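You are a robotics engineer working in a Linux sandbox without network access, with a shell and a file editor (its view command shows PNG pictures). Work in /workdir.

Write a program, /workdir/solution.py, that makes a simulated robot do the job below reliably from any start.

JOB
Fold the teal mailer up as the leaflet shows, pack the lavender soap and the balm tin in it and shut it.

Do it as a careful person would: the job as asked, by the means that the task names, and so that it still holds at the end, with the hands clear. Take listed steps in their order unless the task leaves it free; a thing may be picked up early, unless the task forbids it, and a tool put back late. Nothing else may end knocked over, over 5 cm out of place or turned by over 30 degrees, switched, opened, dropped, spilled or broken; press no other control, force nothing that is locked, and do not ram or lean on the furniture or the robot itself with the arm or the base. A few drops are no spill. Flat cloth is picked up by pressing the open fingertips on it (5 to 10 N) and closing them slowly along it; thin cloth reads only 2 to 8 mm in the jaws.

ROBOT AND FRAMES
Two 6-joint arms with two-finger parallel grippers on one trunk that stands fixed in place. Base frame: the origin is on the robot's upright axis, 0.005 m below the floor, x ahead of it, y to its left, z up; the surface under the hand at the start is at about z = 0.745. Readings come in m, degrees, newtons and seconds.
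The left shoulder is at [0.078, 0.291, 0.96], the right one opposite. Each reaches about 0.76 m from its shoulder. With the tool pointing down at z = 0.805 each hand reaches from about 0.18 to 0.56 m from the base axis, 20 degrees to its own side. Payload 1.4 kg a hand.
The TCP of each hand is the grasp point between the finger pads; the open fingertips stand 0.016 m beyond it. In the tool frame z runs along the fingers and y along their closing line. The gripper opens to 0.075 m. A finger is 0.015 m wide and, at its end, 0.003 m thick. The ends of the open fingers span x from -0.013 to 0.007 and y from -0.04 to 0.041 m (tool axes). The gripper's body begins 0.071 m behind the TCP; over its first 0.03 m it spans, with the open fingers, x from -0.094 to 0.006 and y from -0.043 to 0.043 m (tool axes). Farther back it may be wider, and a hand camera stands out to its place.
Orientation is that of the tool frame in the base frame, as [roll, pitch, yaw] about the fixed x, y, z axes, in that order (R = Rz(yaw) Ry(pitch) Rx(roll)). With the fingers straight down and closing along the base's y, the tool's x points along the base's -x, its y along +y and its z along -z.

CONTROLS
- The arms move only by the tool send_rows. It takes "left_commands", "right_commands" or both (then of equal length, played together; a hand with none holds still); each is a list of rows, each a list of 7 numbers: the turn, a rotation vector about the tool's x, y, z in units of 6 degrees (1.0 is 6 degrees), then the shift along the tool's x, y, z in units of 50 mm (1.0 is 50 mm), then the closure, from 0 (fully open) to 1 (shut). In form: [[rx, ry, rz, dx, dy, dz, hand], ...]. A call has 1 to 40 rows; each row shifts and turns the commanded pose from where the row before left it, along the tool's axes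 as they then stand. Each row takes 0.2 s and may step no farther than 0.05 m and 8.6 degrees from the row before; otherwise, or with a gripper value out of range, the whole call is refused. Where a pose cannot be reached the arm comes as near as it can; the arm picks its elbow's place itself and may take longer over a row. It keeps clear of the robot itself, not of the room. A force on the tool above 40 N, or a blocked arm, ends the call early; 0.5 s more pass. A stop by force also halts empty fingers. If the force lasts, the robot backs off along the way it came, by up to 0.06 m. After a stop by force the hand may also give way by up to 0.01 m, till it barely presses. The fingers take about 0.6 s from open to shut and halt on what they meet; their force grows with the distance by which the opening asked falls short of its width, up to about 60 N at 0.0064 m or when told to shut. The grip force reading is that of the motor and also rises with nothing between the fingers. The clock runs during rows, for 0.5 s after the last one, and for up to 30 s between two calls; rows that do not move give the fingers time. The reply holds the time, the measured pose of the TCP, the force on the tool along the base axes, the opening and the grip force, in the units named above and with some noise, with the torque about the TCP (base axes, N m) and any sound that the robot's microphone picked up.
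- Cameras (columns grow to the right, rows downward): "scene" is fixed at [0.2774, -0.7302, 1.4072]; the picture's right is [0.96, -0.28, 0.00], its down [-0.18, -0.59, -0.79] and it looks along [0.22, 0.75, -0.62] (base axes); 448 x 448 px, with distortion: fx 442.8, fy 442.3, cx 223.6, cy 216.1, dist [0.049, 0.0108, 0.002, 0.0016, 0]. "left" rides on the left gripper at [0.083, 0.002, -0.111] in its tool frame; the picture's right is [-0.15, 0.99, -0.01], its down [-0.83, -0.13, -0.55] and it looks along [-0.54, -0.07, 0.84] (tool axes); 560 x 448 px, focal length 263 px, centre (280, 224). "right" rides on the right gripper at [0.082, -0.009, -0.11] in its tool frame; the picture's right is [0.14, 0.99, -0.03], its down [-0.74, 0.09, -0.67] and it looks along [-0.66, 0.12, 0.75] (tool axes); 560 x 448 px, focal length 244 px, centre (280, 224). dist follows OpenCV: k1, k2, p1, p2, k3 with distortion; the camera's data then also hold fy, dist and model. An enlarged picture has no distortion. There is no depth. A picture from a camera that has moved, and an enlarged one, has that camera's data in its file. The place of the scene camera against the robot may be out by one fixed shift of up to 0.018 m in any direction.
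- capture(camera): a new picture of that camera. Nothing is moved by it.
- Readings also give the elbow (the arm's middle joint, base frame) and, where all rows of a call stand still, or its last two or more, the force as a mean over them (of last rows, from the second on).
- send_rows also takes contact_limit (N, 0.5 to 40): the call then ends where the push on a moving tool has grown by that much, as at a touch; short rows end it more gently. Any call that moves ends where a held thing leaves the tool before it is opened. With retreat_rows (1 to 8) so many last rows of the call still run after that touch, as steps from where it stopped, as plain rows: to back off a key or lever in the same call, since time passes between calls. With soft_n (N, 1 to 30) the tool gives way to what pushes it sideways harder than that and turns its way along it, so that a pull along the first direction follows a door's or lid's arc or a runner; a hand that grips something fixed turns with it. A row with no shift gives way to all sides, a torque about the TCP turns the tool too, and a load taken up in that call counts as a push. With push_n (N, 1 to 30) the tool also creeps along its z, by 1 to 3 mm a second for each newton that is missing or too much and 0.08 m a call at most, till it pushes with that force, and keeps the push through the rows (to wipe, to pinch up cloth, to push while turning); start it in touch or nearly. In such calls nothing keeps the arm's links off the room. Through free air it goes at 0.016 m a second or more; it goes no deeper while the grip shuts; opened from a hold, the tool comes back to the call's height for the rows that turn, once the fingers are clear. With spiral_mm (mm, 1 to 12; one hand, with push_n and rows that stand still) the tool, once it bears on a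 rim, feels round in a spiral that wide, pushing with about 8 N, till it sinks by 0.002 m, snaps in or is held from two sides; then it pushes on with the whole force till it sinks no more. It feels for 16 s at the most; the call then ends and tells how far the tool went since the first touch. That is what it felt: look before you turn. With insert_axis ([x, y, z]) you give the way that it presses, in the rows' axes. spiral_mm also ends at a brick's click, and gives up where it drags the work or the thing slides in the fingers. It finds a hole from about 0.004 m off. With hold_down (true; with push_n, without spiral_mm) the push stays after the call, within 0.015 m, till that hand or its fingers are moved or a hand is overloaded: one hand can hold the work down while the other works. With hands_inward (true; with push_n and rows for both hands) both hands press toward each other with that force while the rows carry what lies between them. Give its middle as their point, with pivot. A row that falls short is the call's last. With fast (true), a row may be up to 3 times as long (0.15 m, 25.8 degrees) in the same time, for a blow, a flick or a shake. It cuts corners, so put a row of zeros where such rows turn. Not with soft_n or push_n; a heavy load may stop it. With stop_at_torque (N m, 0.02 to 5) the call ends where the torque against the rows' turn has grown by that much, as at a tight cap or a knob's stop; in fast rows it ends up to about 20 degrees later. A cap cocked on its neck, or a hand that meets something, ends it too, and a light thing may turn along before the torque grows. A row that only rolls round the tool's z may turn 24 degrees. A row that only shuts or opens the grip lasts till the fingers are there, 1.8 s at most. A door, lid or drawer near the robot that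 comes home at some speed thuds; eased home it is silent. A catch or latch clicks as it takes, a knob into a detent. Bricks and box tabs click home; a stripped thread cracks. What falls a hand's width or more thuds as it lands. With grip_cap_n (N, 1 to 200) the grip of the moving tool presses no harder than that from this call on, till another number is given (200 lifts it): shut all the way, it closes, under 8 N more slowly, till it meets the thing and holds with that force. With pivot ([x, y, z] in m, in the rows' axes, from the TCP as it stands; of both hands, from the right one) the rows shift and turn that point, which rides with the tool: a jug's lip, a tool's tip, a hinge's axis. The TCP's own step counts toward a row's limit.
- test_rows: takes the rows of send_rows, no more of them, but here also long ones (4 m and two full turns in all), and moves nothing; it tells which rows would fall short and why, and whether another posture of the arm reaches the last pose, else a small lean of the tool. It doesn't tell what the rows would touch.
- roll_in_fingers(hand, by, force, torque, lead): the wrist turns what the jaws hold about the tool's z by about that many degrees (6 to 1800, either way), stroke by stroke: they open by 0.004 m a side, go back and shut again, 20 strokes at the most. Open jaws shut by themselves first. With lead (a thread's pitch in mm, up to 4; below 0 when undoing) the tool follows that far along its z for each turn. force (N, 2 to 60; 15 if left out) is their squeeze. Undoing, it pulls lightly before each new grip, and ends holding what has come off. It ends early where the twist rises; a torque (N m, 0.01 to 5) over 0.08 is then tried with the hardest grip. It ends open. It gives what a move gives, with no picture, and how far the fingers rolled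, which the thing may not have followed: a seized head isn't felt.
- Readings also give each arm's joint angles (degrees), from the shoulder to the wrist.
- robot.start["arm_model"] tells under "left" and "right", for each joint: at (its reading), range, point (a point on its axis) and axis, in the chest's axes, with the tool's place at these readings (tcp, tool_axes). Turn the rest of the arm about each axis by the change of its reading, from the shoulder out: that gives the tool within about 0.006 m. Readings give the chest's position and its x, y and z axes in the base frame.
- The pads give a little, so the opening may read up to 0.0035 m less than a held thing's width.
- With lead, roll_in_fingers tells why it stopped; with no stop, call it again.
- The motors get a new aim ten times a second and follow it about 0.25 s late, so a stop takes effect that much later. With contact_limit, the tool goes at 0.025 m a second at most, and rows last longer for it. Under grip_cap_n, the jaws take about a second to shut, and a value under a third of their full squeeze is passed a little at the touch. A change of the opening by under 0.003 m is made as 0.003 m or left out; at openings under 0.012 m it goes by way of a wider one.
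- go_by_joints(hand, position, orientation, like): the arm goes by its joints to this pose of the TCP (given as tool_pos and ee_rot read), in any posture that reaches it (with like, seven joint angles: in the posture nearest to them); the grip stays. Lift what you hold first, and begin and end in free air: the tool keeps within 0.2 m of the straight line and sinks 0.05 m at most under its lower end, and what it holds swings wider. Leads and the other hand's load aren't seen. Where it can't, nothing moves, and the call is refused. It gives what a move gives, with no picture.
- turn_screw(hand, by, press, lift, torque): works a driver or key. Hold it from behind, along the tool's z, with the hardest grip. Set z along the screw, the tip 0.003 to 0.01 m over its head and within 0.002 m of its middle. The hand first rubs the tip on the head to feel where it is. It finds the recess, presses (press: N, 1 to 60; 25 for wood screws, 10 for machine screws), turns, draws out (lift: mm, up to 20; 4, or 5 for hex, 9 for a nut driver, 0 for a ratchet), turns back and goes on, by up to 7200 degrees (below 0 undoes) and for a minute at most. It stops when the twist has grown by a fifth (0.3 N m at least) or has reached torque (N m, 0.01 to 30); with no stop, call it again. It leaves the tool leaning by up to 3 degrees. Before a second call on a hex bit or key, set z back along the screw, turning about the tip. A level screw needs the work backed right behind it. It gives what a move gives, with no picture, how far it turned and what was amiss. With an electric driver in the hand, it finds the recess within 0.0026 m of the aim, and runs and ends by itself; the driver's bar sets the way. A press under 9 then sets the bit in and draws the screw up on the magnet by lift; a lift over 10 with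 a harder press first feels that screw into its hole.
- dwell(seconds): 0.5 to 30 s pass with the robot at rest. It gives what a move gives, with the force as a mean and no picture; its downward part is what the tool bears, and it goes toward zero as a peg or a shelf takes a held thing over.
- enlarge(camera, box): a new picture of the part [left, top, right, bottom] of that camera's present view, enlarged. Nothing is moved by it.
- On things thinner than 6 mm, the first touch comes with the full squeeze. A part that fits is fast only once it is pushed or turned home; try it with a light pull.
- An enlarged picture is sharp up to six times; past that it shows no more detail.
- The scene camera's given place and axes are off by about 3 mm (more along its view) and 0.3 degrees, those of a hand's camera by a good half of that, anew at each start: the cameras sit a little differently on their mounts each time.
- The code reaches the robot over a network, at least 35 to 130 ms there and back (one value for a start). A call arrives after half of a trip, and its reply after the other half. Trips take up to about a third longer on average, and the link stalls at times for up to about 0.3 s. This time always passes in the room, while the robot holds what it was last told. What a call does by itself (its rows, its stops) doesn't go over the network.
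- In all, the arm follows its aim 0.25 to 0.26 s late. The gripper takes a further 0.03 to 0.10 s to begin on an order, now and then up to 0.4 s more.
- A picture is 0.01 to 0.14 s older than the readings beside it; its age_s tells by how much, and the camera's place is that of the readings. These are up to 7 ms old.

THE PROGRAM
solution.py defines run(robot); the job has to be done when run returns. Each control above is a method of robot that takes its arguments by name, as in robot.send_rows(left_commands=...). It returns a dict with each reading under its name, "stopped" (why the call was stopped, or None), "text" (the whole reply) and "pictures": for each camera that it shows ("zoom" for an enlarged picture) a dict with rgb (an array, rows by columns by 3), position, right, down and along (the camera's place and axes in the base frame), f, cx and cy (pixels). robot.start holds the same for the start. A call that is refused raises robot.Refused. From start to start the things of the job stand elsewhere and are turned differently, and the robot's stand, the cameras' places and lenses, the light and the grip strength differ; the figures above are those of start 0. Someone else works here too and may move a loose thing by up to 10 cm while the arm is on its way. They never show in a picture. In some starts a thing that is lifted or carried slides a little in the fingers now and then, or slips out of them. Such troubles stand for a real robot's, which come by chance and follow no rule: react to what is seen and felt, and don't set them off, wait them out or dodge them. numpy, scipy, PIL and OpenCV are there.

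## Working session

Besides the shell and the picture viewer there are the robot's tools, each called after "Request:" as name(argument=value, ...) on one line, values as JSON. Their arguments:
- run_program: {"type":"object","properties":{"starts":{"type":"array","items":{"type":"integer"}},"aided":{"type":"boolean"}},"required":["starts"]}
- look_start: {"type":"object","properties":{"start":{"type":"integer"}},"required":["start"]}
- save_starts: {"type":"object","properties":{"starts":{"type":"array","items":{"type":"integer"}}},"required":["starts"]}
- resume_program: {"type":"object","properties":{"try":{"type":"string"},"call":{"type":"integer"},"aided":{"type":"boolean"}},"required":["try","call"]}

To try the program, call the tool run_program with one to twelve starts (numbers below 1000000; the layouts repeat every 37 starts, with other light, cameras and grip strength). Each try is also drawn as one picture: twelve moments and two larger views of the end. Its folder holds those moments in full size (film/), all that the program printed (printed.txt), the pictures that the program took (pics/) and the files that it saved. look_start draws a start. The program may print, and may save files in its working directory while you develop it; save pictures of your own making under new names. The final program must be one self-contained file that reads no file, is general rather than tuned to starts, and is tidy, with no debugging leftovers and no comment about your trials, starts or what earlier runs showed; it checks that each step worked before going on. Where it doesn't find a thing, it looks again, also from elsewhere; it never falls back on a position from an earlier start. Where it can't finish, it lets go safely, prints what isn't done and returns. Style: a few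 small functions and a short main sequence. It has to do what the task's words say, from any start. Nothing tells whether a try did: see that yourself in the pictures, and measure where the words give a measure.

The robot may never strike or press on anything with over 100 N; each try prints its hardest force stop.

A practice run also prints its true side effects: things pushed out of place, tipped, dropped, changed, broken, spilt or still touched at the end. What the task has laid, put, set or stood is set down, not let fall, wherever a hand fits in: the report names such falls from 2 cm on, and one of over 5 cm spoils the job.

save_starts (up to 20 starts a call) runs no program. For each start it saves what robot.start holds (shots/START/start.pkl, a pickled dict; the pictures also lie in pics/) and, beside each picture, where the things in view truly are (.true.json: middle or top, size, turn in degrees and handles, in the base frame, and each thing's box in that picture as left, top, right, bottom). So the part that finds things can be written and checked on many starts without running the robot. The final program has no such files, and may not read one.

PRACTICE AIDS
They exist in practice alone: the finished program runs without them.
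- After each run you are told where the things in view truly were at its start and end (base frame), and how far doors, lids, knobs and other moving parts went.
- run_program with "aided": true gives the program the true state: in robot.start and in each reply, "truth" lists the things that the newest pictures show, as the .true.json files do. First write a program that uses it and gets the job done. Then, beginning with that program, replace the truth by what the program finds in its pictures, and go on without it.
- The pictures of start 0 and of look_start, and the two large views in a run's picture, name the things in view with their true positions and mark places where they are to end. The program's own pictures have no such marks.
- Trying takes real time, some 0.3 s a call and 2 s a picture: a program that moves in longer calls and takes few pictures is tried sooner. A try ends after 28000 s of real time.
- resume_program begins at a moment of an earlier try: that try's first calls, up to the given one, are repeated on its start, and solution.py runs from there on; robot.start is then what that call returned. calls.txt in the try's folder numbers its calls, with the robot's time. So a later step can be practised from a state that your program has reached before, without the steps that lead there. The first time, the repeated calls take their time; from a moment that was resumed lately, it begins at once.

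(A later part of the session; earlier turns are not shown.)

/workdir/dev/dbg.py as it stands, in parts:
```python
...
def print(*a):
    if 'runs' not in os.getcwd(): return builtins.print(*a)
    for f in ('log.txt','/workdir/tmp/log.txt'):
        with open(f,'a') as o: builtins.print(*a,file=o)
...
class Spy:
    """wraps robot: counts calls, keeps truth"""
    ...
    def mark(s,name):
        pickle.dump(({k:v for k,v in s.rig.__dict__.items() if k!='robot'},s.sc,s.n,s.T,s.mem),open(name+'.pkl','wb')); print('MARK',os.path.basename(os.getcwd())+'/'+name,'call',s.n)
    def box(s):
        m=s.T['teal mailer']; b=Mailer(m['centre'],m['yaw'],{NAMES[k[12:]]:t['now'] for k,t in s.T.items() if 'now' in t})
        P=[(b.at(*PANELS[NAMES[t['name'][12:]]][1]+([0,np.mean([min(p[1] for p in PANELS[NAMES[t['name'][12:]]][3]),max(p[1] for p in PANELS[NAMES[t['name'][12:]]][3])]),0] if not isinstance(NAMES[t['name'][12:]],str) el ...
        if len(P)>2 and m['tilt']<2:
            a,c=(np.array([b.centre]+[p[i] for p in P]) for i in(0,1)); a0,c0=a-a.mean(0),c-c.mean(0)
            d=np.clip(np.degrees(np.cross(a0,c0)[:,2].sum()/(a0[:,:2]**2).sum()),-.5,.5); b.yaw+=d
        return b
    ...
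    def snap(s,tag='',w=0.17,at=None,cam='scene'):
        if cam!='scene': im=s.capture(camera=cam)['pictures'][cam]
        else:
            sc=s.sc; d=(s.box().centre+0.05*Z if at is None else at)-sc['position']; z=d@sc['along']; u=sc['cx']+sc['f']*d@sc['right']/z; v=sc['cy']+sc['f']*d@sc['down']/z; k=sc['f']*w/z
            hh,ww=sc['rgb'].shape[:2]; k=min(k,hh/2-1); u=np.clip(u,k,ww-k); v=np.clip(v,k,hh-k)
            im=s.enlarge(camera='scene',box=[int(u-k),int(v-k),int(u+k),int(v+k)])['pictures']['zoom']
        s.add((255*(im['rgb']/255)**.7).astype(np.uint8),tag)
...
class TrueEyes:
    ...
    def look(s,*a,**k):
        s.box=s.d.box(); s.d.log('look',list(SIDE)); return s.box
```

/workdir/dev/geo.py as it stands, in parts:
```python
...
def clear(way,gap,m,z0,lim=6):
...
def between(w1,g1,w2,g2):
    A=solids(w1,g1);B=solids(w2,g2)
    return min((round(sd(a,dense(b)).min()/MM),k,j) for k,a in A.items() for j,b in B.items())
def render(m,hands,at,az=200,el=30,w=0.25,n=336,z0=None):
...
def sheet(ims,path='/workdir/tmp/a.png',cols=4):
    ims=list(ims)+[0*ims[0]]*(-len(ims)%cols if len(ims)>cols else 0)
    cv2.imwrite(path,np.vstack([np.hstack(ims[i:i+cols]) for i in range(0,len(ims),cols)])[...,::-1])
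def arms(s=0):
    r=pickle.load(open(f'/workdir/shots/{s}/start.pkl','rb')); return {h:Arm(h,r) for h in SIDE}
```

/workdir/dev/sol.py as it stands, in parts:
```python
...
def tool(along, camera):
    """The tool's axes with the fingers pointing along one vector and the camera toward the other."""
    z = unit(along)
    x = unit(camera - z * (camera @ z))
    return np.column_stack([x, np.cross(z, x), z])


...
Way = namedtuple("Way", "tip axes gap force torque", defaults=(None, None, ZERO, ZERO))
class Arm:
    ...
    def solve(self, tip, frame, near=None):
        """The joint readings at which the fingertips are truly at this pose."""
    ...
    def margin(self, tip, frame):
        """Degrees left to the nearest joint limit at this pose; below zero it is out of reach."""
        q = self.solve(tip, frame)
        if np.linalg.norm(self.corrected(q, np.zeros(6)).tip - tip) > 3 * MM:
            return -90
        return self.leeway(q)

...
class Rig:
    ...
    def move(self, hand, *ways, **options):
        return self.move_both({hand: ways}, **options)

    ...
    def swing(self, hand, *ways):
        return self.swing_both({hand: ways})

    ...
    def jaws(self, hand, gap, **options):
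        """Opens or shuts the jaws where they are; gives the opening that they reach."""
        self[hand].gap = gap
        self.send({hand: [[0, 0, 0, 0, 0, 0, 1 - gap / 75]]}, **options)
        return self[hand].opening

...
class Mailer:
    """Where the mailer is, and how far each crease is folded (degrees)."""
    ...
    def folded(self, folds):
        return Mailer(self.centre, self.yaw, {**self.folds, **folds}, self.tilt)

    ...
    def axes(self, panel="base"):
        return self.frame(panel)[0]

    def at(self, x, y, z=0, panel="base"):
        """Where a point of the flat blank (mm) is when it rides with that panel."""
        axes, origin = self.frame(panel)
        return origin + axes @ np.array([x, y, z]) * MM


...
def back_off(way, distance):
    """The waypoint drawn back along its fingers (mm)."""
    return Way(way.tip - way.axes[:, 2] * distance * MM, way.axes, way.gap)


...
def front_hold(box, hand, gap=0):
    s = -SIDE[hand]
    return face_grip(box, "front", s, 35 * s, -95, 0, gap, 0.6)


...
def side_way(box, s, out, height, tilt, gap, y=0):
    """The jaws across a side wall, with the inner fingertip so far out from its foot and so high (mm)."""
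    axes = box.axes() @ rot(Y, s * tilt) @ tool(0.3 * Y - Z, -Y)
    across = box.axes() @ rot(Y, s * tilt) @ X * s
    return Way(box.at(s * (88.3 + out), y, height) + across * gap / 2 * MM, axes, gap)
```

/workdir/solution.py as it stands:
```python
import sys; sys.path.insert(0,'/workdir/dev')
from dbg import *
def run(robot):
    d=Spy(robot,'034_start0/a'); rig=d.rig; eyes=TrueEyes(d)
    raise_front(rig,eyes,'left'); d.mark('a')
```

```bash
cd /workdir; cat dev/model.py; cat tmp/log.txt; ls runs | tail -30; ls start0/pics
```

```text
import numpy as np, cv2
from scipy.spatial.transform import Rotation as Ro
from scipy.ndimage import map_coordinates
from kin import rodr
def mirror(h): return h+[(-x,y) for x,y in h[::-1]]
PAN={'base':(None,None,None,mirror([(88.3,-56.5),(88.3,56.5)])),
 'F':('base',(0,-56.5),(-1,0),mirror([(4,-111.3),(9,-115),(11,-121.5),(85,-121.5),(85,-56.5)])),
 'B':('base',(0,56.5),(1,0),mirror([(85,56.5),(85,121.4)])),
 'L':('B',(0,121.4),(1,0),mirror([(77,121.4),(77,231.1)])),
 'T':('L',(0,231.1),(1,0),mirror([(72.3,231.1),(72.3,270),(70.5,278),(66.5,284.5),(60,288.7),(52,290.3)]))}
for k,s in (('l',-1),('r',1)):
    def side(p): return [(s*x,y) for x,y in p][::s]
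    ear=[(85,60),(134,60),(137.5,64),(137.5,103.5),(113,117.3),(85,119.3)]
    PAN[k+'be']=('B',(s*85,0),(0,-s),side(ear))
    PAN[k+'fe']=('F',(s*85,0),(0,-s),side([(x,-y) for x,y in ear[::-1]]))
    PAN[k+'o']=('base',(s*88.3,0),(0,-s),side([(88.3,-57.8),(153.3,-57.8),(153.3,57.8),(88.3,57.8)]))
    PAN[k+'t']=(k+'o',(s*153.3,0),(0,-s),side([(153.3,-53.5),(160,-53.5),(160,53.5),(153.3,53.5)]))
    PAN[k+'i']=(k+'t',(s*160,0),(0,-s),side([(160,-53.3),(223.5,-50.5),(223.5,50.5),(160,53.3)]))
    PAN[k+'w']=('L',(s*77,0),(0,-s),side([(77,124.5),(95,130),(104,135.6),(116,147.3),(132.7,171),(132.7,205.3),(77,224.5)]))
def frames(ang):
    T={}
    for k,(par,pv,ax,_) in PAN.items():
        if par is None: T[k]=(np.eye(3),np.zeros(3)); continue
        r=rodr((*ax,0),np.radians(ang.get(k,0))); p=np.array([*pv,0])/1000; R,t=T[par]; T[k]=(R@r,t+R@(p-r@p))
    return T
def inside(poly,p):
    a=np.array(poly,float); b=np.roll(a,-1,0); x,y=p[:,:1],p[:,1:2]
    with np.errstate(divide='ignore',invalid='ignore'):
        return (((a[:,1]>y)!=(b[:,1]>y))&(x<a[:,0]+(y-a[:,1])*(b[:,0]-a[:,0])/(b[:,1]-a[:,1]))).sum(1)%2==1
def outline(step=4):
    P=[];N=[]
    for k,(_,_,_,poly) in PAN.items():
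        a=np.array(poly,float)
        for p,q in zip(a,np.roll(a,-1,0)):
            L=np.linalg.norm(q-p); n=max(1,int(L/step)); t=(q-p)/L
            for i in range(n): P.append(p+(q-p)*(i+.5)/n); N.append([t[1],-t[0]])
    P=np.array(P);N=np.array(N); ok=np.ones(len(P),bool)
    for k,v in PAN.items():
        for d in (1,5): ok&=~inside(v[3],P+d*N)
    return np.c_[P[ok],np.full(ok.sum(),1.5)]/1000,np.c_[N[ok],np.zeros(ok.sum())]
def camR(im): return np.column_stack([im['right'],im['down'],im['along']])
def proj(im,pc):
    x,y=pc[...,0]/pc[...,2],pc[...,1]/pc[...,2]
    if 'dist' in im:
        k1,k2,p1,p2,k3=im['dist']; r=x*x+y*y; g=1+r*(k1+r*(k2+r*k3)); x,y=x*g+2*p1*x*y+p2*(r+2*x*x),y*g+p1*(r+2*y*y)+2*p2*x*y
    return np.stack([im['cx']+im['f']*x,im['cy']+im.get('fy',im['f'])*y],-1)-0.5
def tealness(rgb):
    I=cv2.GaussianBlur(rgb.astype('f'),(0,0),0.7); return (I[...,1]-I[...,0])/(I[...,1]+I[...,0]+10), I
OUT=outline()
def fitflat(im,R,t,ranges=(40,25,12,6,4)):
    """R,t: box->camera"""
    T,I=tealness(im['rgb']); D=I[...,1]-I[...,0]; P,N=OUT; h,w=T.shape
    for rg in ranges:
        pc=P@R.T+t; u=proj(im,pc); tg=np.cross([0,0,1],N); d=proj(im,(P+1e-3*tg)@R.T+t)-u; n=np.c_[d[:,1],-d[:,0]]; n/=np.linalg.norm(n,axis=1)[:,None]
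        n*=np.sign(np.sum(n*(proj(im,(P+1e-3*N)@R.T+t)-u),1))[:,None]
        s=np.arange(-rg-6,rg+6.01,0.5); U=u[:,None]+s[None,:,None]*n[:,None]
        pr=map_coordinates(T,[U[...,1],U[...,0]],order=1,cval=0); dd=map_coordinates(I[...,1]+I[...,2]-2*I[...,0],[U[...,1],U[...,0]],order=1,cval=0)
        k=np.arange(12,len(s)-12); g=dd[:,k-1]-dd[:,k+1]; ok=(pr[:,k-5]>0.15)&(pr[:,k+11]<-0.05)
        sc=np.where(ok,g,0)*np.exp(-(s[k]/rg)**2/2); j=sc.argmax(1); v=(sc.max(1)>3)&(pc[:,2]>0.03)
        tgt=(u+s[k][j][:,None]*n)[v]; nv=n[v]; Pv=P[v]
        if v.sum()<20: return None
        for it in range(6):
            def res(x): return np.sum((proj(im,(Pv@R.T+t)@Ro.from_rotvec(x[:3]).as_matrix().T+x[3:])-tgt)*nv,1)
            r=res(np.zeros(6)); J=np.stack([(res(e*1e-5)-r)/1e-5 for e in np.eye(6)],1); W=1/(1+(r/(rg/6))**2)
            A=(J.T*W)@J; x=-np.linalg.solve(A+np.diag([10]*3+[100]*3)*rg**2,(J.T*W)@r); Q=Ro.from_rotvec(x[:3]).as_matrix(); R=Q@R; t=Q@t+x[3:]
    return R,t,A,int(v.sum()),float(np.median(np.abs(r))),(Pv,tgt,nv,r)
[107] look box[372 74 747] y164 t0 l[85 -96 92] e[0 -1 1] f[0 0 -1] g0.0 r[-23 30 1] e[4 0 1] f[-2 0 8] g0.0 
[116] look box[372 74 747] y164 t0 l[-24 -127 57] e[4 -3 -2] f[-1 0 -1] g0.0 r[-18 32 -4] e[10 2 -4] f[0 8 27] g0.0 F15
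[118] look box[372 74 747] y164 t0 l[-25 -36 36] e[3 -5 -9] f[-1 -3 5] g0.0 r[-18 32 -4] e[10 2 -4] f[0 5 26] g0.0 F121
[120] look box[355 32 747] y163 t0 l[-12 -84 10] e[20 -15 -29] f[0 0 0] g0.0 r[-22 -15 59] e[1 -2 3] f[-1 -1 -1] g0.0 F61
[121] look box[355 32 747] y163 t0 l[-7 -88 -2] e[25 -25 -35] f[0 -2 12] g0.0 r[-22 -15 59] e[1 -2 3] f[0 -1 -1] g0.0 F61
[122] look box[355 32 747] y163 t0 l[-6 -88 -3] e[25 -28 -32] f[-1 -4 22] g0.0 r[-22 -15 59] e[1 -2 3] f[0 0 -1] g0.0 F61
[123] look box[355 32 747] y163 t0 l[-4 -87 -4] e[28 -30 -30] f[0 -4 27] g0.0 r[-22 -15 59] e[1 -2 3] f[1 0 -1] g0.0 F61
[124] look box[355 32 747] y163 t0 l[-4 -87 -4] e[28 -30 -30] f[0 -4 27] g0.0 r[-22 -15 59] e[1 -2 3] f[0 0 -1] g0.0 F61
[125] look box[355 32 747] y163 t0 l[-1 -88 -8] e[31 -33 -29] f[0 -4 32] g0.0 r[-22 -15 59] e[1 -2 3] f[0 0 -1] g0.0 F61
[126] look box[355 32 747] y163 t0 l[-1 -88 -8] e[31 -33 -29] f[0 -4 32] g0.0 r[-22 -15 59] e[1 -2 3] f[-1 0 -1] g0.0 F61
[127] look box[355 32 747] y163 t0 l[-28 -132 40] e[3 -1 -2] f[2 0 1] g0.0 r[-22 -15 59] e[1 -2 3] f[1 1 -1] g0.0 F61
MARK 046_start0/a call 127
018_start0
019_start0
020_start0
021_start0
022_start0
023_start0
024_start0
025_start0
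026_start0
027_start0
028_start0
029_start0
029_start9
030_start0
031_start0
032_start0
033_start0
034_start0
035_start0
036_start0
037_start0
038_start0
039_start0
040_start0
041_start0
042_start0
043_start0
044_start0
045_start0
046_start0
000_left.json
000_left.png
000_right.json
000_right.png
000_scene.json
000_scene.png
```

View /workdir/start0/pics/000_scene.png

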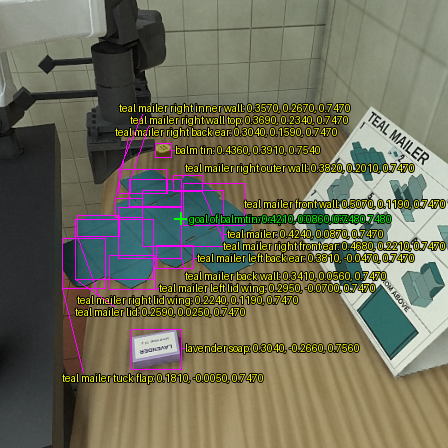

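```bash
cd /workdir; ls tmp | head -50; ls runs/042_start0 runs/043_start0 runs/044_start0 runs/045_start0; cat runs/042_start0/log.txt
```

```text
a.png
an.py
an2.py
an3.py
c1.py
cal1.pkl
fit.pkl
g.py
log.txt
rect.py
scenes.png
sheet0.png
t1.py
top.py
runs/042_start0:
a.pkl
b.pkl
calls.txt
film
film.png
log.txt
pics
printed.txt
sheet0.png
solution.py

runs/043_start0:
a.pkl
calls.txt
film
film.png
log.txt
pics
printed.txt
sheet0.png
solution.py

runs/044_start0:
a.pkl
calls.txt
film
film.png
log.txt
pics
printed.txt
sheet0.png
solution.py

runs/045_start0:
calls.txt
film
film.png
log.txt
printed.txt
solution.py
[180] . box[388 -9 747] y-91 t0 l[-245 -8 0] e[-7 -8 -6] f[0 -1 0] g0.0 F70 B58 fe-67 be-66 i-16
[181] . box[388 -9 747] y-91 t0 l[-238 2 5] e[1 1 -1] f[-1 -1 0] g0.0 F70 B58 fe-67 be-66 i-16
[182] . box[388 -9 747] y-91 t0 l[-237 1 7] e[1 0 1] f[1 0 -1] g0.0 F70 B58 fe-67 be-66 i-16
[183] . box[388 -9 747] y-91 t0 l[-212 0 19] e[-11 -1 -6] f[-3 -1 -1] g0.0 F70 B58 fe-67 be-66 t-5 i-26
[184] . box[388 -9 747] y-91 t0 l[-172 0 76] e[-4 -1 -4] f[0 0 -2] g0.0 F70 B58 fe-67 be-66 o-22 t-12 i-37
[185] . box[388 -9 747] y-91 t0 l[-122 -1 106] e[-5 -1 -3] f[-2 -1 0] g0.0 F70 B58 fe-73 be-66 o-53 t-12 i-37
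[187] . box[388 -9 747] y-91 t0 l[-61 -1 107] e[-2 -2 -2] f[-3 -1 1] g0.0 F70 B58 fe-89 be-89 o-88 t-10 i-33
[188] . box[388 -9 747] y-91 t0 l[-89 3 97] e[4 2 3] f[0 1 1] g75.1 F70 B58 fe-89 be-89 o-90 t-10 i-33
[190] . box[388 -9 747] y-91 t0 l[-71 2 71] e[1 1 2] f[-1 1 2] g75.1 F70 B58 fe-91 be-91 o-90 t-14 i-59
[191] . box[388 -9 747] y-91 t0 l[-66 2 58] e[0 1 1] f[-2 0 2] g67.9 F70 B58 fe-93 be-92 o-91 t-14 i-76
[193] . box[388 -9 747] y-91 t0 l[-62 2 44] e[3 1 3] f[-1 -2 2] g58.0 F70 B58 fe-89 be-90 o-90 t-12 i-100
MARK 042_start0/a call 194
[195] . box[388 -9 747] y-91 t0 l[-66 2 39] e[4 2 12] f[-4 -3 9] g44.4 F70 B58 fe-90 be-90 o-90 t-15 i-113
[197] . box[388 -9 747] y-91 t0 l[-69 2 36] e[12 2 16] f[-3 -3 10] g37.1 F70 B60 fe-89 be-90 o-90 t-24 i-114
[199] . box[388 -9 747] y-91 t0 l[-71 3 36] e[14 3 16] f[1 0 6] g36.8 F70 B60 fe-89 be-90 o-90 t-26 i-112
[200] . box[388 -9 747] y-91 t0 l[-71 3 36] e[14 3 16] f[1 1 6] g36.5 F70 B60 fe-90 be-90 o-90 t-26 i-112
MARK 042_start0/b call 202
```

View /workdir/runs/042_start0/sheet0.png

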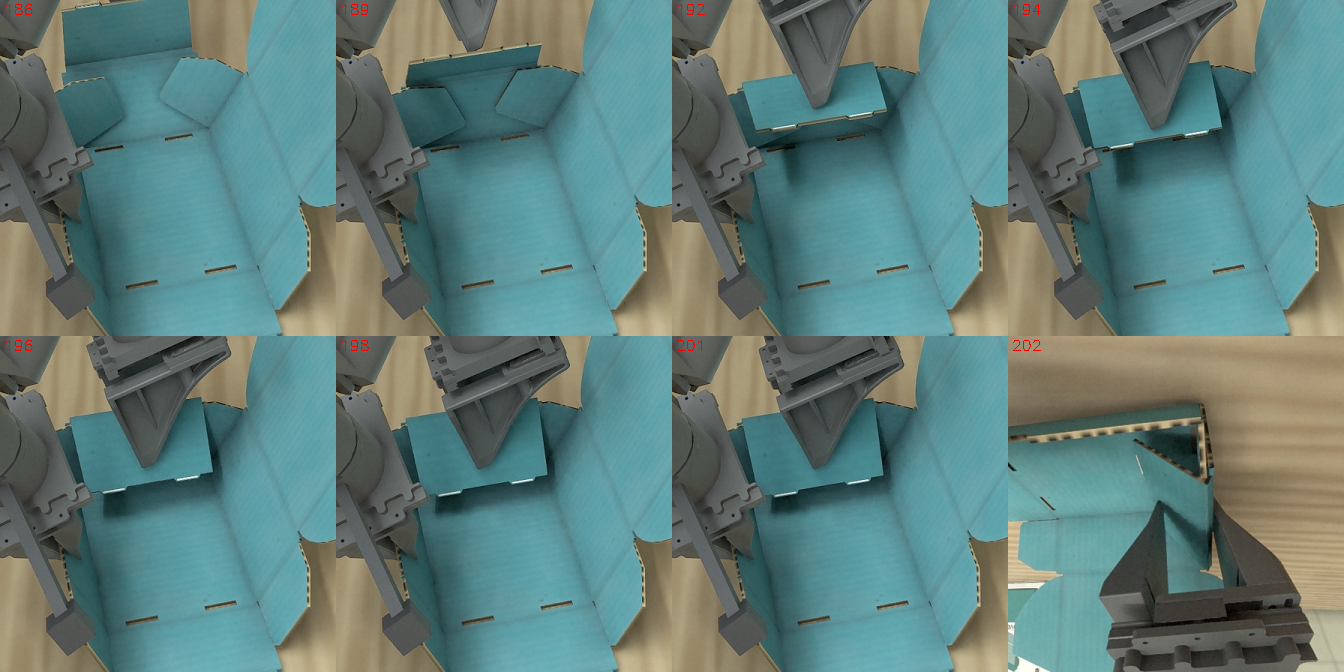

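```bash
cd /workdir
cat runs/042_start0/solution.py; cat runs/043_start0/solution.py; cat runs/043_start0/log.txt; python3 - <<'E'
import pickle,sys
sys.path.insert(0,'/workdir/dev')
import dbg
a=pickle.load(open('/workdir/runs/042_start0/a.pkl','rb'))
for k in list(a[3])[:6]: print(a[3][k])
print(a[3]['teal mailer right lid wing'])
E
```

```text
import sys; sys.path.insert(0,'/workdir/dev')
from dbg import *
def run(robot):
    d=Spy(robot,'041_start0/d'); rig=d.rig; eyes=TrueEyes(d); box=eyes.box; s=-1; h='left'; d.verbose=True
    W=lambda *a: side_way(box,s,*a)
    rig.move(h,W(160,50,25,0),W(150,6,25,0)); rig.settle(h)
    rig.move(h,W(140,3,25,0),W(120,4,25,0),W(112,25,25,0),step=6)
    arc=lambda a:W(113*np.cos(np.radians(a)),113*np.sin(np.radians(a)),25,0)
    rig.move(h,*map(arc,(25,35,45)),step=10)
    rig.move(h,*map(arc,(55,65,75)),step=10); d.snap(w=.13)
    rig.move(h,*map(arc,(85,95,105)),step=10)
    rig.move(h,*[W(-29,109,25,g) for g in range(5,76,5)]); d.snap(w=.13)
    rig.move(h,W(-42,97,25,75),W(-50,85,25,75),step=5)
    rig.move(h,W(-53,72,25,68),step=4); d.snap(w=.13)
    rig.move(h,W(-53,60,22,62),W(-51,50,18,58),step=4); d.snap(w=.13); d.mark('a')
    rig.move(h,W(-47,40,14,52),W(-40,30,10,44),step=4); d.snap(w=.13)
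    rig.move(h,W(-33,24,6,36),W(-25,21,3,28),W(-17,20,0,20),step=2); d.snap(w=.13)
    rig.move(h,W(-8,20,0,10),step=2); rig.jaws(h,0,grip_cap_n=25); d.snap(w=.13); d.snap(cam='left'); d.mark('b')
import sys; sys.path.insert(0,'/workdir/dev')
from dbg import *
def run(robot):
    d=Spy(robot,'042_start0/b'); rig=d.rig; eyes=TrueEyes(d); box=eyes.box; s=-1; h='left'; o='right'; d.verbose=True
    W=lambda *a: side_way(box,s,*a)
    rig.move(o,*[front_hold(box.folded({'front':a}),o)._replace(force=-8*Z) for a in (80,93)],step=4)
    rig.move(h,W(-30,30,3,26)._replace(force=-10*Z,gap=None),W(-30,28,0,26)._replace(force=-18*Z,gap=None),step=1)
    rig.jaws(h,0,grip_cap_n=40)
    rig.move(h,W(-25,26,-4,20)._replace(force=-22*Z,gap=None),step=1)
    rig.jaws(h,0,grip_cap_n=60)
    rig.move(h,W(-15,22,0,15)._replace(force=-22*Z,gap=None),step=1)
    d.snap(w=.13); d.snap(cam='left'); d.mark('a')
[203] . box[412 -4 756] y-89 t9 r[31 -66 43] e[-7 13 14] f[3 -7 16] g4.3 F71 B61 o+2 fe-90 be-90 o-90 t-27 i-113
[204] . box[401 -11 747] y-90 t0 l[-73 -1 35] e[1 10 7] f[-2 0 20] g32.5 F90 B62 fe-90 be-90 o-90 t-30 i-113
[205] . box[401 -11 747] y-90 t0 l[-73 -1 35] e[1 10 7] f[-3 0 20] g31.6 F90 B62 fe-90 be-90 o-90 t-30 i-114
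[206] . box[401 -11 747] y-90 t0 l[-73 -2 34] e[2 10 7] f[-4 0 25] g30.7 F90 B62 fe-90 be-90 o-90 t-32 i-114
[207] . box[401 -11 747] y-90 t0 l[-74 -2 33] e[2 10 7] f[-4 1 25] g29.0 F90 B62 fe-90 be-91 o-90 t-32 i-116
[208] . box[401 -11 747] y-90 t0 l[-77 -2 33] e[6 9 11] f[1 0 25] g27.0 F90 B63 fe-90 be-90 o-90 t-33 i-115
MARK 043_start0/a call 210
{'name': 'teal mailer', 'centre': [0.388, -0.009, 0.747], 'size': [0.176, 0.113, 0.003], 'yaw': -91.0, 'tilt': 0, 'foot_top_z': [0.745, 0.748]}
{'name': 'lavender soap', 'centre': [0.475, -0.416, 0.756], 'size': [0.077, 0.049, 0.021], 'yaw': 143.0, 'tilt': 0, 'foot_top_z': [0.745, 0.767]}
{'name': 'teal mailer inside', 'top': [0.392, -0.009, 0.748], 'size': [0.132, 0.086], 'yaw': -91.0}
{'name': 'balm tin', 'centre': [0.436, 0.391, 0.754], 'size': [0.049, 0.049, 0.018], 'yaw': -72.0, 'tilt': 0, 'foot_top_z': [0.745, 0.763]}
{'name': 'teal mailer right back ear', 'centre': [0.459, -0.121, 0.773], 'handles': [[0.457, -0.14, 0.77]], 'moves': 'turns', 'axis': [-0.53, 0.01, -0.85], 'pivot': [0.46, -0.095, 0.775], 'now': -1.2, 'shut_open': [90.0, 0.0]}
{'name': 'teal mailer right lid wing', 'centre': [0.499, -0.113, 0.854], 'handles': [[0.503, -0.137, 0.864]], 'moves': 'turns', 'axis': [-0.47, 0.01, -0.88], 'pivot': [0.499, -0.089, 0.852], 'now': 0.0, 'shut_open': [90.0, 0.0]}
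{'name': 'teal mailer right lid wing', 'centre': [0.499, -0.113, 0.854], 'handles': [[0.503, -0.137, 0.864]], 'moves': 'turns', 'axis': [-0.47, 0.01, -0.88], 'pivot': [0.499, -0.089, 0.852], 'now': 0.0, 'shut_open': [90.0, 0.0]}
```

```bash
cd /workdir; cat > tmp/t2.py <<'E'
import sys; sys.path.insert(0,'/workdir/dev')
from dbg import *
A=arms(0); box=Mailer([.388,-.009,.747],-91,{'front':90,'back':60,('outer',-1):90,('top',-1):26,('inner',-1):113,('front ear',-1):90,('back ear',-1):90})
L=side_way(box,-1,-30,33,6,38)
ims=[]
for dn in (0.3,0.6,1,1.7):
  for cam in (1,-1):
    o=[]
    for B in (60,75,95):
        b=box.folded({'back':B}); w=Way(b.at(112,188,0,('wing',1)),b.axes('lid')@tool(-X-dn*Y,cam*Y))
        o.append((round(A['right'].margin(w.tip,w.axes)),np.degrees(A['right'].solve(w.tip,w.axes)).round().astype(int),between(w,30,L,38)[0],clear(w,30,b,.745)))
    print(dn,cam,*o)
    ims.append(render(b,[(L,38),(w,30)],b.centre+.1*Z,200,30,.25))
sheet(ims)
E
python3 tmp/t2.py
```

```text
0.3 1 (7, array([-1, 69, 63, 79, 17, 89]), 148, []) (13, array([-1, 55, 86, 55, 17, 89]), 144, []) (13, array([ -1,  42, 111,  23,  17,  89]), 143, [])
0.3 -1 (-5, array([  2,  71,  40,  91,  15, -81]), 148, []) (12, array([  2,  47,  80,  58,  16, -80]), 144, []) (14, array([  3,  26, 114,  22,  17, -78]), 144, [])
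0.6 1 (-2, array([ 0, 70, 51, 88, 30, 91]), 130, []) (25, array([ 0, 51, 82, 61, 31, 91]), 123, []) (25, array([  0,  34, 112,  27,  31,  92]), 121, [])
0.6 -1 (-90, array([  5,  83,   8, 110,  28, -80]), 143, []) (22, array([  5,  46,  72,  65,  30, -77]), 141, []) (29, array([  7,  22, 112,  28,  32, -75]), 140, [])
1 1 (-16, array([  2,  76,  29, 102,  43,  94]), 108, []) (19, array([ 2, 49, 76, 67, 44, 94]), 107, []) (21, array([  3,  27, 111,  32,  45,  96]), 107, [])
1 -1 (-90, array([  8,  82,   5, 113,  41, -77]), 148, []) (14, array([ 10,  48,  62,  73,  43, -75]), 124, []) (44, array([ 13,  20, 107,  34,  48, -71]), 118, [])
1.7 1 (-90, array([  5,  85,   3, 118,  57,  96]), 109, []) (12, array([ 6, 49, 67, 75, 58, 98]), 108, []) (16, array([  8,  23, 108,  38,  61, 100]), 114, [])
1.7 -1 (-90, array([ 13,  82,   3, 116,  53, -75]), 110, []) (4, array([ 15,  53,  49,  82,  57, -72]), 100, []) (45, array([ 19,  21, 100,  42,  63, -67]), 99, [])
```

View /workdir/tmp/a.png

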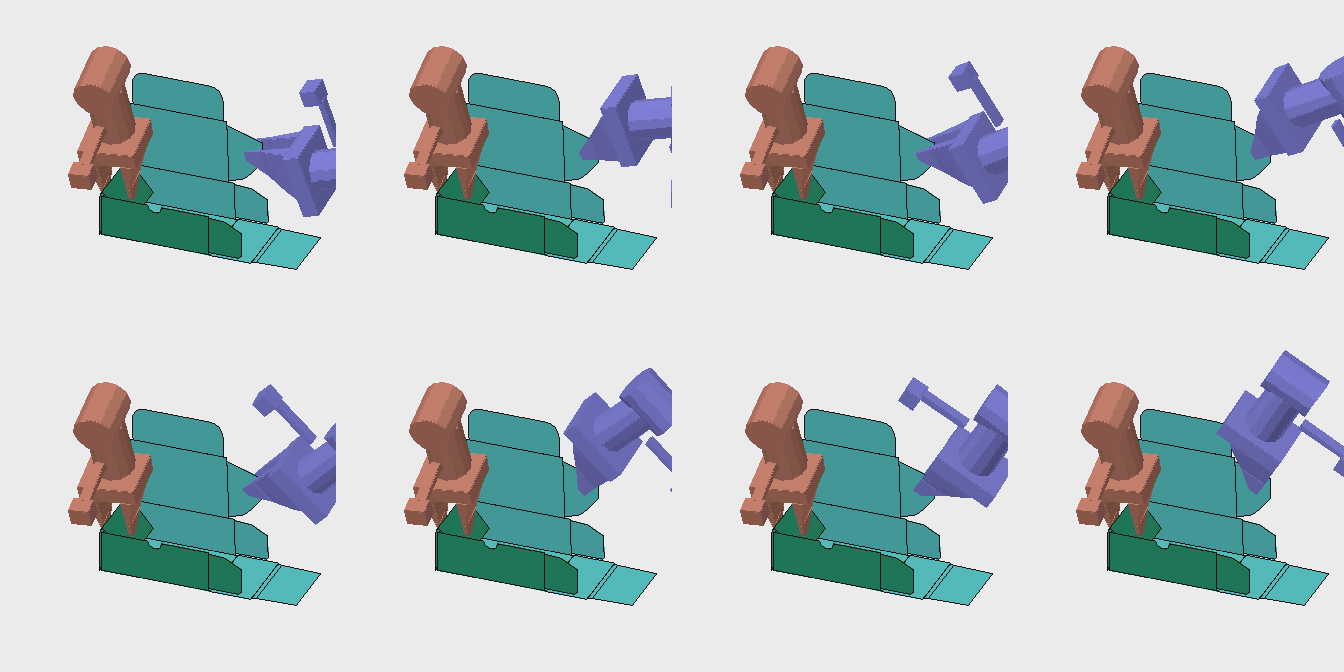

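```bash
cd /workdir; cat > solution.py <<'E'
import sys; sys.path.insert(0,'/workdir/dev')
from dbg import *
def run(robot):
    d=Spy(robot,'042_start0/a'); rig=d.rig; eyes=TrueEyes(d); box=eyes.box; s=-1; h='left'; o='right'; d.verbose=True
    W=lambda *a,f=(0,0): side_way(box,s,*a)._replace(force=box.axes()@[-s*f[0],0,-f[1]])
    rig.move(h,W(-47,44,14,52,f=(0,3)),W(-42,39,10,44,f=(3,14)),step=2)
    rig.move(o,*[front_hold(box.folded({'front':a}),o)._replace(force=box.axes()@[0,f,-5]) for a,f in ((70,1),(80,1.5),(92,2))],step=4)
    rig.move(h,W(-42,39,10,44,f=(5,18)),W(-42,39,10,44,f=(7,20)),step=2)
    rig.move(o,rig[o].now); rig.jaws(o,45); d.snap(w=.15); d.mark('a')
    rig.move(o,back_off(rig[o].aim,80))
    box=eyes.look(); B=box.folds['back']
    F=lambda a,x=112,z=0,f=0:Way(box.folded({'back':a}).at(x,188,z,('wing',1)),box.folded({'back':80}).axes('lid')@tool(-X-.6*Y,Y),50,box.axes()@[0,-f,0])
    rig.swing(o,F(B,170)); rig.move(o,F(B)); d.snap(w=.15)
    rig.move(o,F(B,z=15),F(75,z=22,f=.5),step=8)
    rig.move(o,F(92,z=22,f=1.5),step=8); d.snap(w=.15); d.mark('b')
    rig.move(h,W(-33,26,6,36,f=(5,14)),W(-25,22,3,28,f=(4,12)),step=2)
    rig.move(h,W(-17,20,0,20,f=(3,8)),step=2); d.snap(w=.13)
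    rig.move(h,W(-8,20,0,10,f=(0,4)),step=2); rig.jaws(h,0,grip_cap_n=25); d.snap(w=.13); d.snap(cam='left'); d.mark('c')
E
```

```text
(no output)
```

Request:
resume_program(try="042_start0", call=194, aided=true)

```text
start 0: the program ran to its end; ended at 413 s after 20 calls; force stops 0; side effects: gift right dust is still touched; gift left side is still touched; gift left inner is still touched; gift flap is still touched; picture: runs/047_start0/film.png
truly, at the start (base frame, m): teal mailer middle [0.424, 0.087, 0.747], turned 111.0 degrees; lavender soap middle [0.304, -0.266, 0.756], turned 176.0 degrees; teal mailer inside top [0.421, 0.086, 0.748], turned 111.0 degrees; balm tin middle [0.436, 0.391, 0.754], turned -72.0 degrees; teal mailer right back ear middle [0.304, 0.159, 0.747], turned to 0.0 degrees (shut 90.0, open 0.0); teal mailer right lid wing middle [0.224, 0.119, 0.747], turned to 0.0 degrees (shut 90.0, open 0.0); teal mailer right outer wall middle [0.382, 0.201, 0.747], turned to -0.0 degrees (shut 90.0, open 0.0); teal mailer right wall top middle [0.369, 0.234, 0.747], turned to 0.0 degrees (shut 90.0, open 0.0); teal mailer back wall middle [0.341, 0.056, 0.747], turned to -0.0 degrees (shut 90.0, open 0.0); teal mailer left lid wing middle [0.295, -0.07, 0.747], turned to 0.0 degrees (shut 90.0, open 0.0); teal mailer right inner wall middle [0.357, 0.267, 0.747], turned to 0.0 degrees (shut 90.0, open 0.0); teal mailer lid middle [0.259, 0.025, 0.747], turned to -0.0 degrees (shut 90.0, open 0.0); teal mailer tuck flap middle [0.181, -0.005, 0.747], turned to -0.0 degrees (shut 90.0, open 0.0); teal mailer left back ear middle [0.381, -0.047, 0.747], turned to 0.0 degrees (shut 90.0, open 0.0); teal mailer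 right front ear middle [0.468, 0.221, 0.747], turned to -0.0 degrees (shut 90.0, open 0.0); teal mailer front wall middle [0.507, 0.119, 0.747], turned to 0.0 degrees (shut 90.0, open 0.0)
truly, at the end (base frame, m): teal mailer middle [0.377, -0.016, 0.747], turned -97.0 degrees; lavender soap middle [0.475, -0.416, 0.756], turned 143.0 degrees; teal mailer inside top [0.381, -0.016, 0.748], turned -97.0 degrees; teal mailer left inner wall middle [0.385, 0.05, 0.791], turned to 110.8 degrees (shut 90.0, open 0.0); teal mailer left outer wall middle [0.387, 0.072, 0.78], turned to 89.7 degrees (shut 90.0, open 0.0); teal mailer left wall top middle [0.387, 0.071, 0.815], turned to 34.1 degrees (shut 90.0, open 0.0); teal mailer right lid wing middle [0.446, -0.125, 0.86], turned to 11.0 degrees (shut 90.0, open 0.0); teal mailer left front ear middle [0.346, 0.074, 0.784], turned to 90.0 degrees (shut 90.0, open 0.0); teal mailer left back ear middle [0.435, 0.063, 0.786], turned to 89.8 degrees (shut 90.0, open 0.0); teal mailer front wall middle [0.312, -0.008, 0.778], turned to 72.7 degrees (shut 90.0, open 0.0); teal mailer back wall middle [0.448, -0.024, 0.776], turned to 62.5 degrees (shut 90.0, open 0.0); teal mailer right back ear middle [0.436, -0.133, 0.774], turned to -1.2 degrees (shut 90.0, open 0.0); teal mailer left lid wing middle [0.474, 0.075, 0.86], turned to 0.4 degrees (shut 90.0, open 0.0); teal mailer lid middle [0.462, -0.025, 0.86], turned to 28.4 degrees (shut 90.0, open 0.0); teal mailer tuck flap middle [0.462, -0.025, 0.943], turned to -1.5 degrees (shut 90.0, open 0.0); teal mailer right outer wall middle [0.363, -0.136, 0.747], turned to 0.0 degrees (shut 90.0, open 0.0)
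truly, parts that move: teal mailer right back ear turns from 90 (shut) to 0 (open) degrees: 0 at the start, -1.2 to 0 on the way, -1.2 at the end; teal mailer right lid wing turns from 90 (shut) to 0 (open) degrees: 0 at the start, -1.5 to 14.2 on the way, 11 at the end; teal mailer right outer wall turns from 90 (shut) to 0 (open) degrees: -0 at the start, -0 to -0 on the way, 0 at the end; teal mailer right wall top turns from 90 (shut) to 0 (open) degrees: 0 at the start, 0 to 0.1 on the way, 0.1 at the end; teal mailer back wall turns from 90 (shut) to 0 (open) degrees: -0 at the start, -0 to 62.5 on the way, 62.5 at the end; teal mailer left lid wing turns from 90 (shut) to 0 (open) degrees: 0 at the start, 0 to 0.4 on the way, 0.4 at the end; teal mailer right inner wall turns from 90 (shut) to 0 (open) degrees: 0 at the start, 0 to 0 on the way, 0 at the end; teal mailer lid turns from 90 (shut) to 0 (open) degrees: -0 at the start, -1.4 to 31.1 on the way, 28.4 at the end
```

```bash
cd /workdir; cat tmp/log.txt
```

```text
[195] . box[388 -9 747] y-91 t0 l[-66 0 36] e[2 0 1] f[-6 -2 14] g44.1 F70 B58 fe-90 be-90 o-90 t-16 i-113
   # 196 {'stopped': 'stopped in row 1 (left hand): the held thing left the tool; the commanded pose is now the measured one'}
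[196] . box[388 -9 747] y-91 t0 r[29 -71 35] e[-6 -16 -3] f[4 -3 6] g2.3 F70 B59 fe-90 be-90 o-90 t-19 i-112
[197] . box[388 -9 747] y-91 t0 l[-64 -2 32] e[4 -2 -3] f[-7 0 21] g43.8 F70 B59 fe-90 be-90 o-90 t-20 i-113
[198] . box[388 -9 747] y-91 t0 r[29 -71 35] e[0 0 0] f[1 0 1] g2.3 F70 B60 fe-90 be-90 o-90 t-22 i-112
[199] . box[388 -10 747] y-91 t0 r[28 -71 35] e[0 0 0] f[0 0 0] g44.7 F70 B60 fe-90 be-90 o-90 t-24 i-112
MARK 047_start0/a call 200
[201] . box[388 -10 747] y-91 t0 r[70 -94 100] e[0 -1 1] f[-2 1 1] g44.7 F70 B60 fe-90 be-90 o-90 t-25 i-112
[201] look box[388 -10 747] y-91 t0 l[-65 -2 28] e[4 -2 -7] f[-7 2 17] g43.5 r[70 -94 100] e[0 -1 1] f[-2 1 1] g44.7 F70 B60 fe-90 be-90 o-90 t-25 i-112
[202] . box[387 -10 747] y-91 t0 r[170 120 109] e[1 -3 -6] f[-1 -3 1] g49.9 F71 B61 w+-2 fe-90 be-90 o-90 t-28 i-111
[203] . box[387 -10 747] y-91 t0 r[108 117 111] e[-3 -6 -4] f[1 2 -1] g49.9 F71 B61 w+-2 fe-90 be-90 o-90 t-28 i-111
[205] . box[385 -12 747] y-92 t0 r[104 73 129] e[-4 -2 -4] f[1 3 -1] g49.9 F71 B61 L17 w+5 fe-90 be-90 o-90 t-28 i-111
[206] . box[378 -15 747] y-96 t0 r[102 52 130] e[-1 2 -1] f[2 4 0] g49.9 F71 B62 L31 w+14 fe-90 be-90 o-90 t-29 i-111
MARK 047_start0/b call 207
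[208] . box[377 -16 747] y-96 t0 l[-69 0 22] e[16 -3 1] f[-5 -2 11] g39.1 F72 B62 L29 w+13 fe-90 be-90 o-90 t-32 i-112
[209] . box[377 -16 747] y-96 t0 l[-69 0 22] e[19 -2 2] f[-5 -3 10] g38.0 F72 B62 L28 T-2 w+13 fe-90 be-90 o-90 t-34 i-112
[211] . box[377 -16 747] y-97 t0 l[-71 2 23] e[21 0 3] f[3 1 4] g38.3 F72 B62 L28 T-2 w+11 fe-90 be-90 o-90 t-34 i-112
[212] . box[377 -16 747] y-97 t0 l[-71 2 24] e[21 0 4] f[1 1 5] g38.9 F73 B62 L28 T-2 w+11 fe-90 be-90 o-90 t-34 i-111
MARK 047_start0/c call 214
```

View /workdir/tmp/sheet0.png

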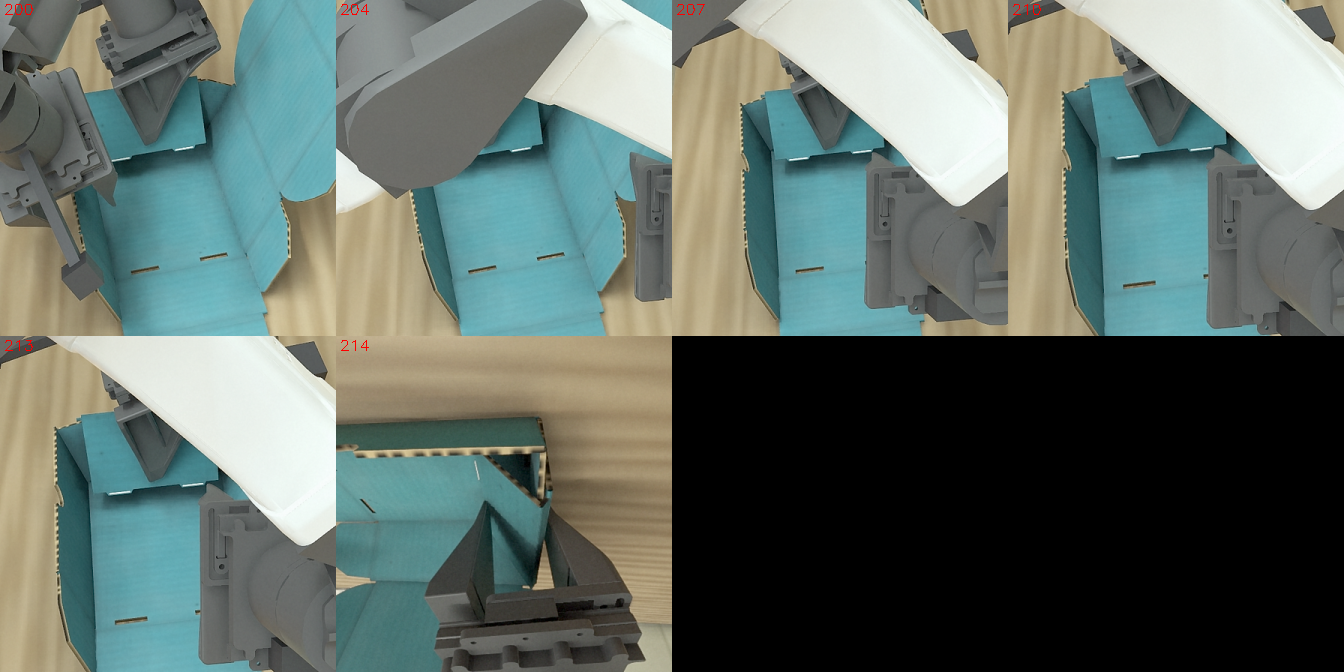

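```bash
cd /workdir; cat > solution.py <<'E'
import sys; sys.path.insert(0,'/workdir/dev')
from dbg import *
def run(robot):
    d=Spy(robot,'042_start0/a'); rig=d.rig; eyes=TrueEyes(d); box=eyes.box; s=-1; h='left'; o='right'; d.verbose=True
    W=lambda *a,f=(0,0): side_way(box,s,*a)._replace(force=box.axes()@[-s*f[0],0,-f[1]])
    rig.move(o,rig[o].now); rig.jaws(o,45)
    rig.move(o,back_off(rig[o].aim,80))
    b=eyes.look(); B=b.folds['back']
    F=lambda a,x=105,z=0,f=0:Way(b.folded({'back':a}).at(x,165,z,('wing',1)),b.folded({'back':80}).axes('lid')@tool(-X-.6*Y,Y),50,b.axes()@[0,-f,0])
    rig.swing(o,F(B,170)); rig.move(o,F(B))
    rig.move(o,F(B,z=15),F(75,z=22,f=.5),step=8)
    rig.move(o,F(92,z=25,f=1.5),step=8); d.snap(w=.15); d.mark('a')
    box=eyes.look()
    rig.move(h,W(-47,44,14,52,f=(0,3)),W(-42,39,10,44,f=(0,10)),step=2)
    rig.move(h,W(-35,28,6,38,f=(0,14)),step=2)
    rig.jaws(h,0,grip_cap_n=25)
    for i in range(4):
        g=rig[h].opening
        rig.move(h,*[W(-g+2,22,g/8,g,f=(0,12))._replace(gap=0)]*15,step=2)
    d.snap(w=.13); d.snap(cam='left'); d.mark('b')
E
```

```text
(no output)
```

Request:
resume_program(try="042_start0", call=194, aided=true)

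```text
start 0: the program ran to its end; ended at 421 s after 17 calls; force stops 0; side effects: gift right dust is still touched; gift left side is still touched; gift left inner is still touched; picture: runs/048_start0/film.png
truly, at the start (base frame, m): teal mailer middle [0.424, 0.087, 0.747], turned 111.0 degrees; lavender soap middle [0.304, -0.266, 0.756], turned 176.0 degrees; teal mailer inside top [0.421, 0.086, 0.748], turned 111.0 degrees; balm tin middle [0.436, 0.391, 0.754], turned -72.0 degrees; teal mailer right back ear middle [0.304, 0.159, 0.747], turned to 0.0 degrees (shut 90.0, open 0.0); teal mailer right lid wing middle [0.224, 0.119, 0.747], turned to 0.0 degrees (shut 90.0, open 0.0); teal mailer right outer wall middle [0.382, 0.201, 0.747], turned to -0.0 degrees (shut 90.0, open 0.0); teal mailer right wall top middle [0.369, 0.234, 0.747], turned to 0.0 degrees (shut 90.0, open 0.0); teal mailer back wall middle [0.341, 0.056, 0.747], turned to -0.0 degrees (shut 90.0, open 0.0); teal mailer left lid wing middle [0.295, -0.07, 0.747], turned to 0.0 degrees (shut 90.0, open 0.0); teal mailer right inner wall middle [0.357, 0.267, 0.747], turned to 0.0 degrees (shut 90.0, open 0.0); teal mailer lid middle [0.259, 0.025, 0.747], turned to -0.0 degrees (shut 90.0, open 0.0); teal mailer tuck flap middle [0.181, -0.005, 0.747], turned to -0.0 degrees (shut 90.0, open 0.0); teal mailer left back ear middle [0.381, -0.047, 0.747], turned to 0.0 degrees (shut 90.0, open 0.0); teal mailer right front ear middle [0.468, 0.221, 0.747], turned to -0.0 degrees (shut 90.0, open 0.0); teal mailer front wall middle [0.507, 0.119, 0.747], turned to 0.0 degrees (shut 90.0, open 0.0)
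truly, at the end (base frame, m): teal mailer middle [0.379, -0.013, 0.747], turned -101.0 degrees; lavender soap middle [0.475, -0.416, 0.756], turned 143.0 degrees; teal mailer inside top [0.383, -0.013, 0.748], turned -101.0 degrees; teal mailer left inner wall middle [0.392, 0.053, 0.791], turned to 114.3 degrees (shut 90.0, open 0.0); teal mailer left outer wall middle [0.396, 0.074, 0.78], turned to 89.6 degrees (shut 90.0, open 0.0); teal mailer right lid wing middle [0.433, -0.127, 0.865], turned to 1.5 degrees (shut 90.0, open 0.0); teal mailer left wall top middle [0.396, 0.073, 0.815], turned to 32.4 degrees (shut 90.0, open 0.0); teal mailer left front ear middle [0.355, 0.079, 0.784], turned to 89.4 degrees (shut 90.0, open 0.0); teal mailer left back ear middle [0.432, 0.064, 0.782], turned to 89.4 degrees (shut 90.0, open 0.0); teal mailer right back ear middle [0.418, -0.133, 0.778], turned to -1.2 degrees (shut 90.0, open 0.0); teal mailer front wall middle [0.314, 0.0, 0.778], turned to 73.1 degrees (shut 90.0, open 0.0); teal mailer back wall middle [0.44, -0.025, 0.779], turned to 80.4 degrees (shut 90.0, open 0.0); teal mailer lid middle [0.454, -0.028, 0.865], turned to 0.3 degrees (shut 90.0, open 0.0); teal mailer left lid wing middle [0.473, 0.072, 0.865], turned to 0.4 degrees (shut 90.0, open 0.0); teal mailer right outer wall middle [0.355, -0.131, 0.747], turned to -0.0 degrees (shut 90.0, open 0.0); teal mailer right wall top middle [0.348, -0.166, 0.747], turned to 0.1 degrees (shut 90.0, open 0.0)
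truly, parts that move: teal mailer right back ear turns from 90 (shut) to 0 (open) degrees: 0 at the start, -1.2 to 0 on the way, -1.2 at the end; teal mailer right lid wing turns from 90 (shut) to 0 (open) degrees: 0 at the start, 0 to 1.5 on the way, 1.5 at the end; teal mailer right outer wall turns from 90 (shut) to 0 (open) degrees: -0 at the start, -0 to -0 on the way, -0 at the end; teal mailer right wall top turns from 90 (shut) to 0 (open) degrees: 0 at the start, 0 to 0.1 on the way, 0.1 at the end; teal mailer back wall turns from 90 (shut) to 0 (open) degrees: -0 at the start, -0 to 83.1 on the way, 80.4 at the end; teal mailer left lid wing turns from 90 (shut) to 0 (open) degrees: 0 at the start, 0 to 0.4 on the way, 0.4 at the end; teal mailer right inner wall turns from 90 (shut) to 0 (open) degrees: 0 at the start, 0 to 0 on the way, 0 at the end; teal mailer lid turns from 90 (shut) to 0 (open) degrees: -0 at the start, -0 to 0.3 on the way, 0.3 at the end
```

```bash
cd /workdir; cat tmp/log.txt
```

```text
[195] . box[388 -9 747] y-91 t0 r[29 -72 35] e[1 3 0] f[3 -2 9] g2.3 F70 B58 fe-89 be-90 o-90 t-12 i-101
[196] . box[388 -9 747] y-91 t0 r[29 -75 33] e[1 -1 -2] f[1 -1 1] g44.7 F70 B58 fe-89 be-90 o-90 t-12 i-102
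[197] . box[388 -9 747] y-91 t0 r[68 -94 100] e[-2 2 1] f[-1 1 0] g44.7 F70 B58 fe-89 be-89 o-89 t-12 i-103
[197] look box[388 -9 747] y-91 t0 l[-63 1 43] e[2 1 2] f[-2 -1 2] g58.0 r[68 -94 100] e[-2 2 1] f[-1 1 0] g44.7 F70 B58 fe-89 be-89 o-89 t-12 i-103
[198] . box[388 -9 747] y-91 t0 r[172 112 89] e[2 -2 -3] f[-1 -2 2] g49.6 F70 B58 fe-89 be-89 o-89 t-11 i-104
[199] . box[388 -9 747] y-91 t0 r[102 109 90] e[-3 -5 -2] f[0 2 0] g49.6 F70 B58 fe-89 be-89 o-89 t-11 i-104
[200] . box[386 -10 747] y-92 t0 r[100 63 109] e[-3 -4 -1] f[0 1 -1] g49.6 F70 B73 fe-89 be-89 o-88 t-11 i-105
[201] . box[380 -9 747] y-98 t0 r[98 42 107] e[-2 -6 -1] f[0 2 -1] g49.6 F70 B83 w+2 fe-88 be-89 o-87 t-10 i-107
MARK 048_start0/a call 202
[202] look box[380 -9 747] y-98 t0 l[-65 0 42] e[1 -1 1] f[0 -2 2] g58.0 r[98 42 107] e[-2 -6 -1] f[0 2 -1] g49.6 F70 B83 w+2 fe-88 be-89 o-87 t-10 i-107
[203] . box[379 -13 747] y-101 t0 l[-68 -2 38] e[4 2 3] f[0 1 5] g43.8 F70 B81 w+2 fe-90 be-90 o-90 t-3 i-124
[204] . box[379 -13 747] y-101 t0 l[-71 -3 32] e[5 1 6] f[-2 -2 17] g38.0 F71 B80 w+2 fe-90 be-90 o-90 t-22 i-117
[205] . box[379 -13 747] y-101 t0 l[-71 -3 31] e[5 1 5] f[0 0 17] g36.2 F71 B80 w+2 fe-89 be-90 o-90 t-25 i-116
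[206] . box[379 -13 747] y-101 t0 l[-72 -3 30] e[4 1 10] f[-1 -1 18] g34.8 F71 B80 w+2 fe-89 be-89 o-90 t-29 i-114
[207] . box[379 -13 747] y-101 t0 l[-72 -3 30] e[5 1 10] f[0 -2 17] g34.2 F72 B80 w+2 fe-89 be-89 o-90 t-30 i-114
[208] . box[379 -13 747] y-101 t0 l[-73 -3 30] e[4 1 10] f[-1 -2 16] g33.1 F72 B80 w+2 fe-89 be-89 o-90 t-31 i-114
[209] . box[379 -13 747] y-101 t0 l[-73 -3 30] e[4 1 9] f[-1 -2 16] g31.9 F73 B80 w+2 fe-89 be-89 o-90 t-32 i-114
MARK 048_start0/b call 211
```

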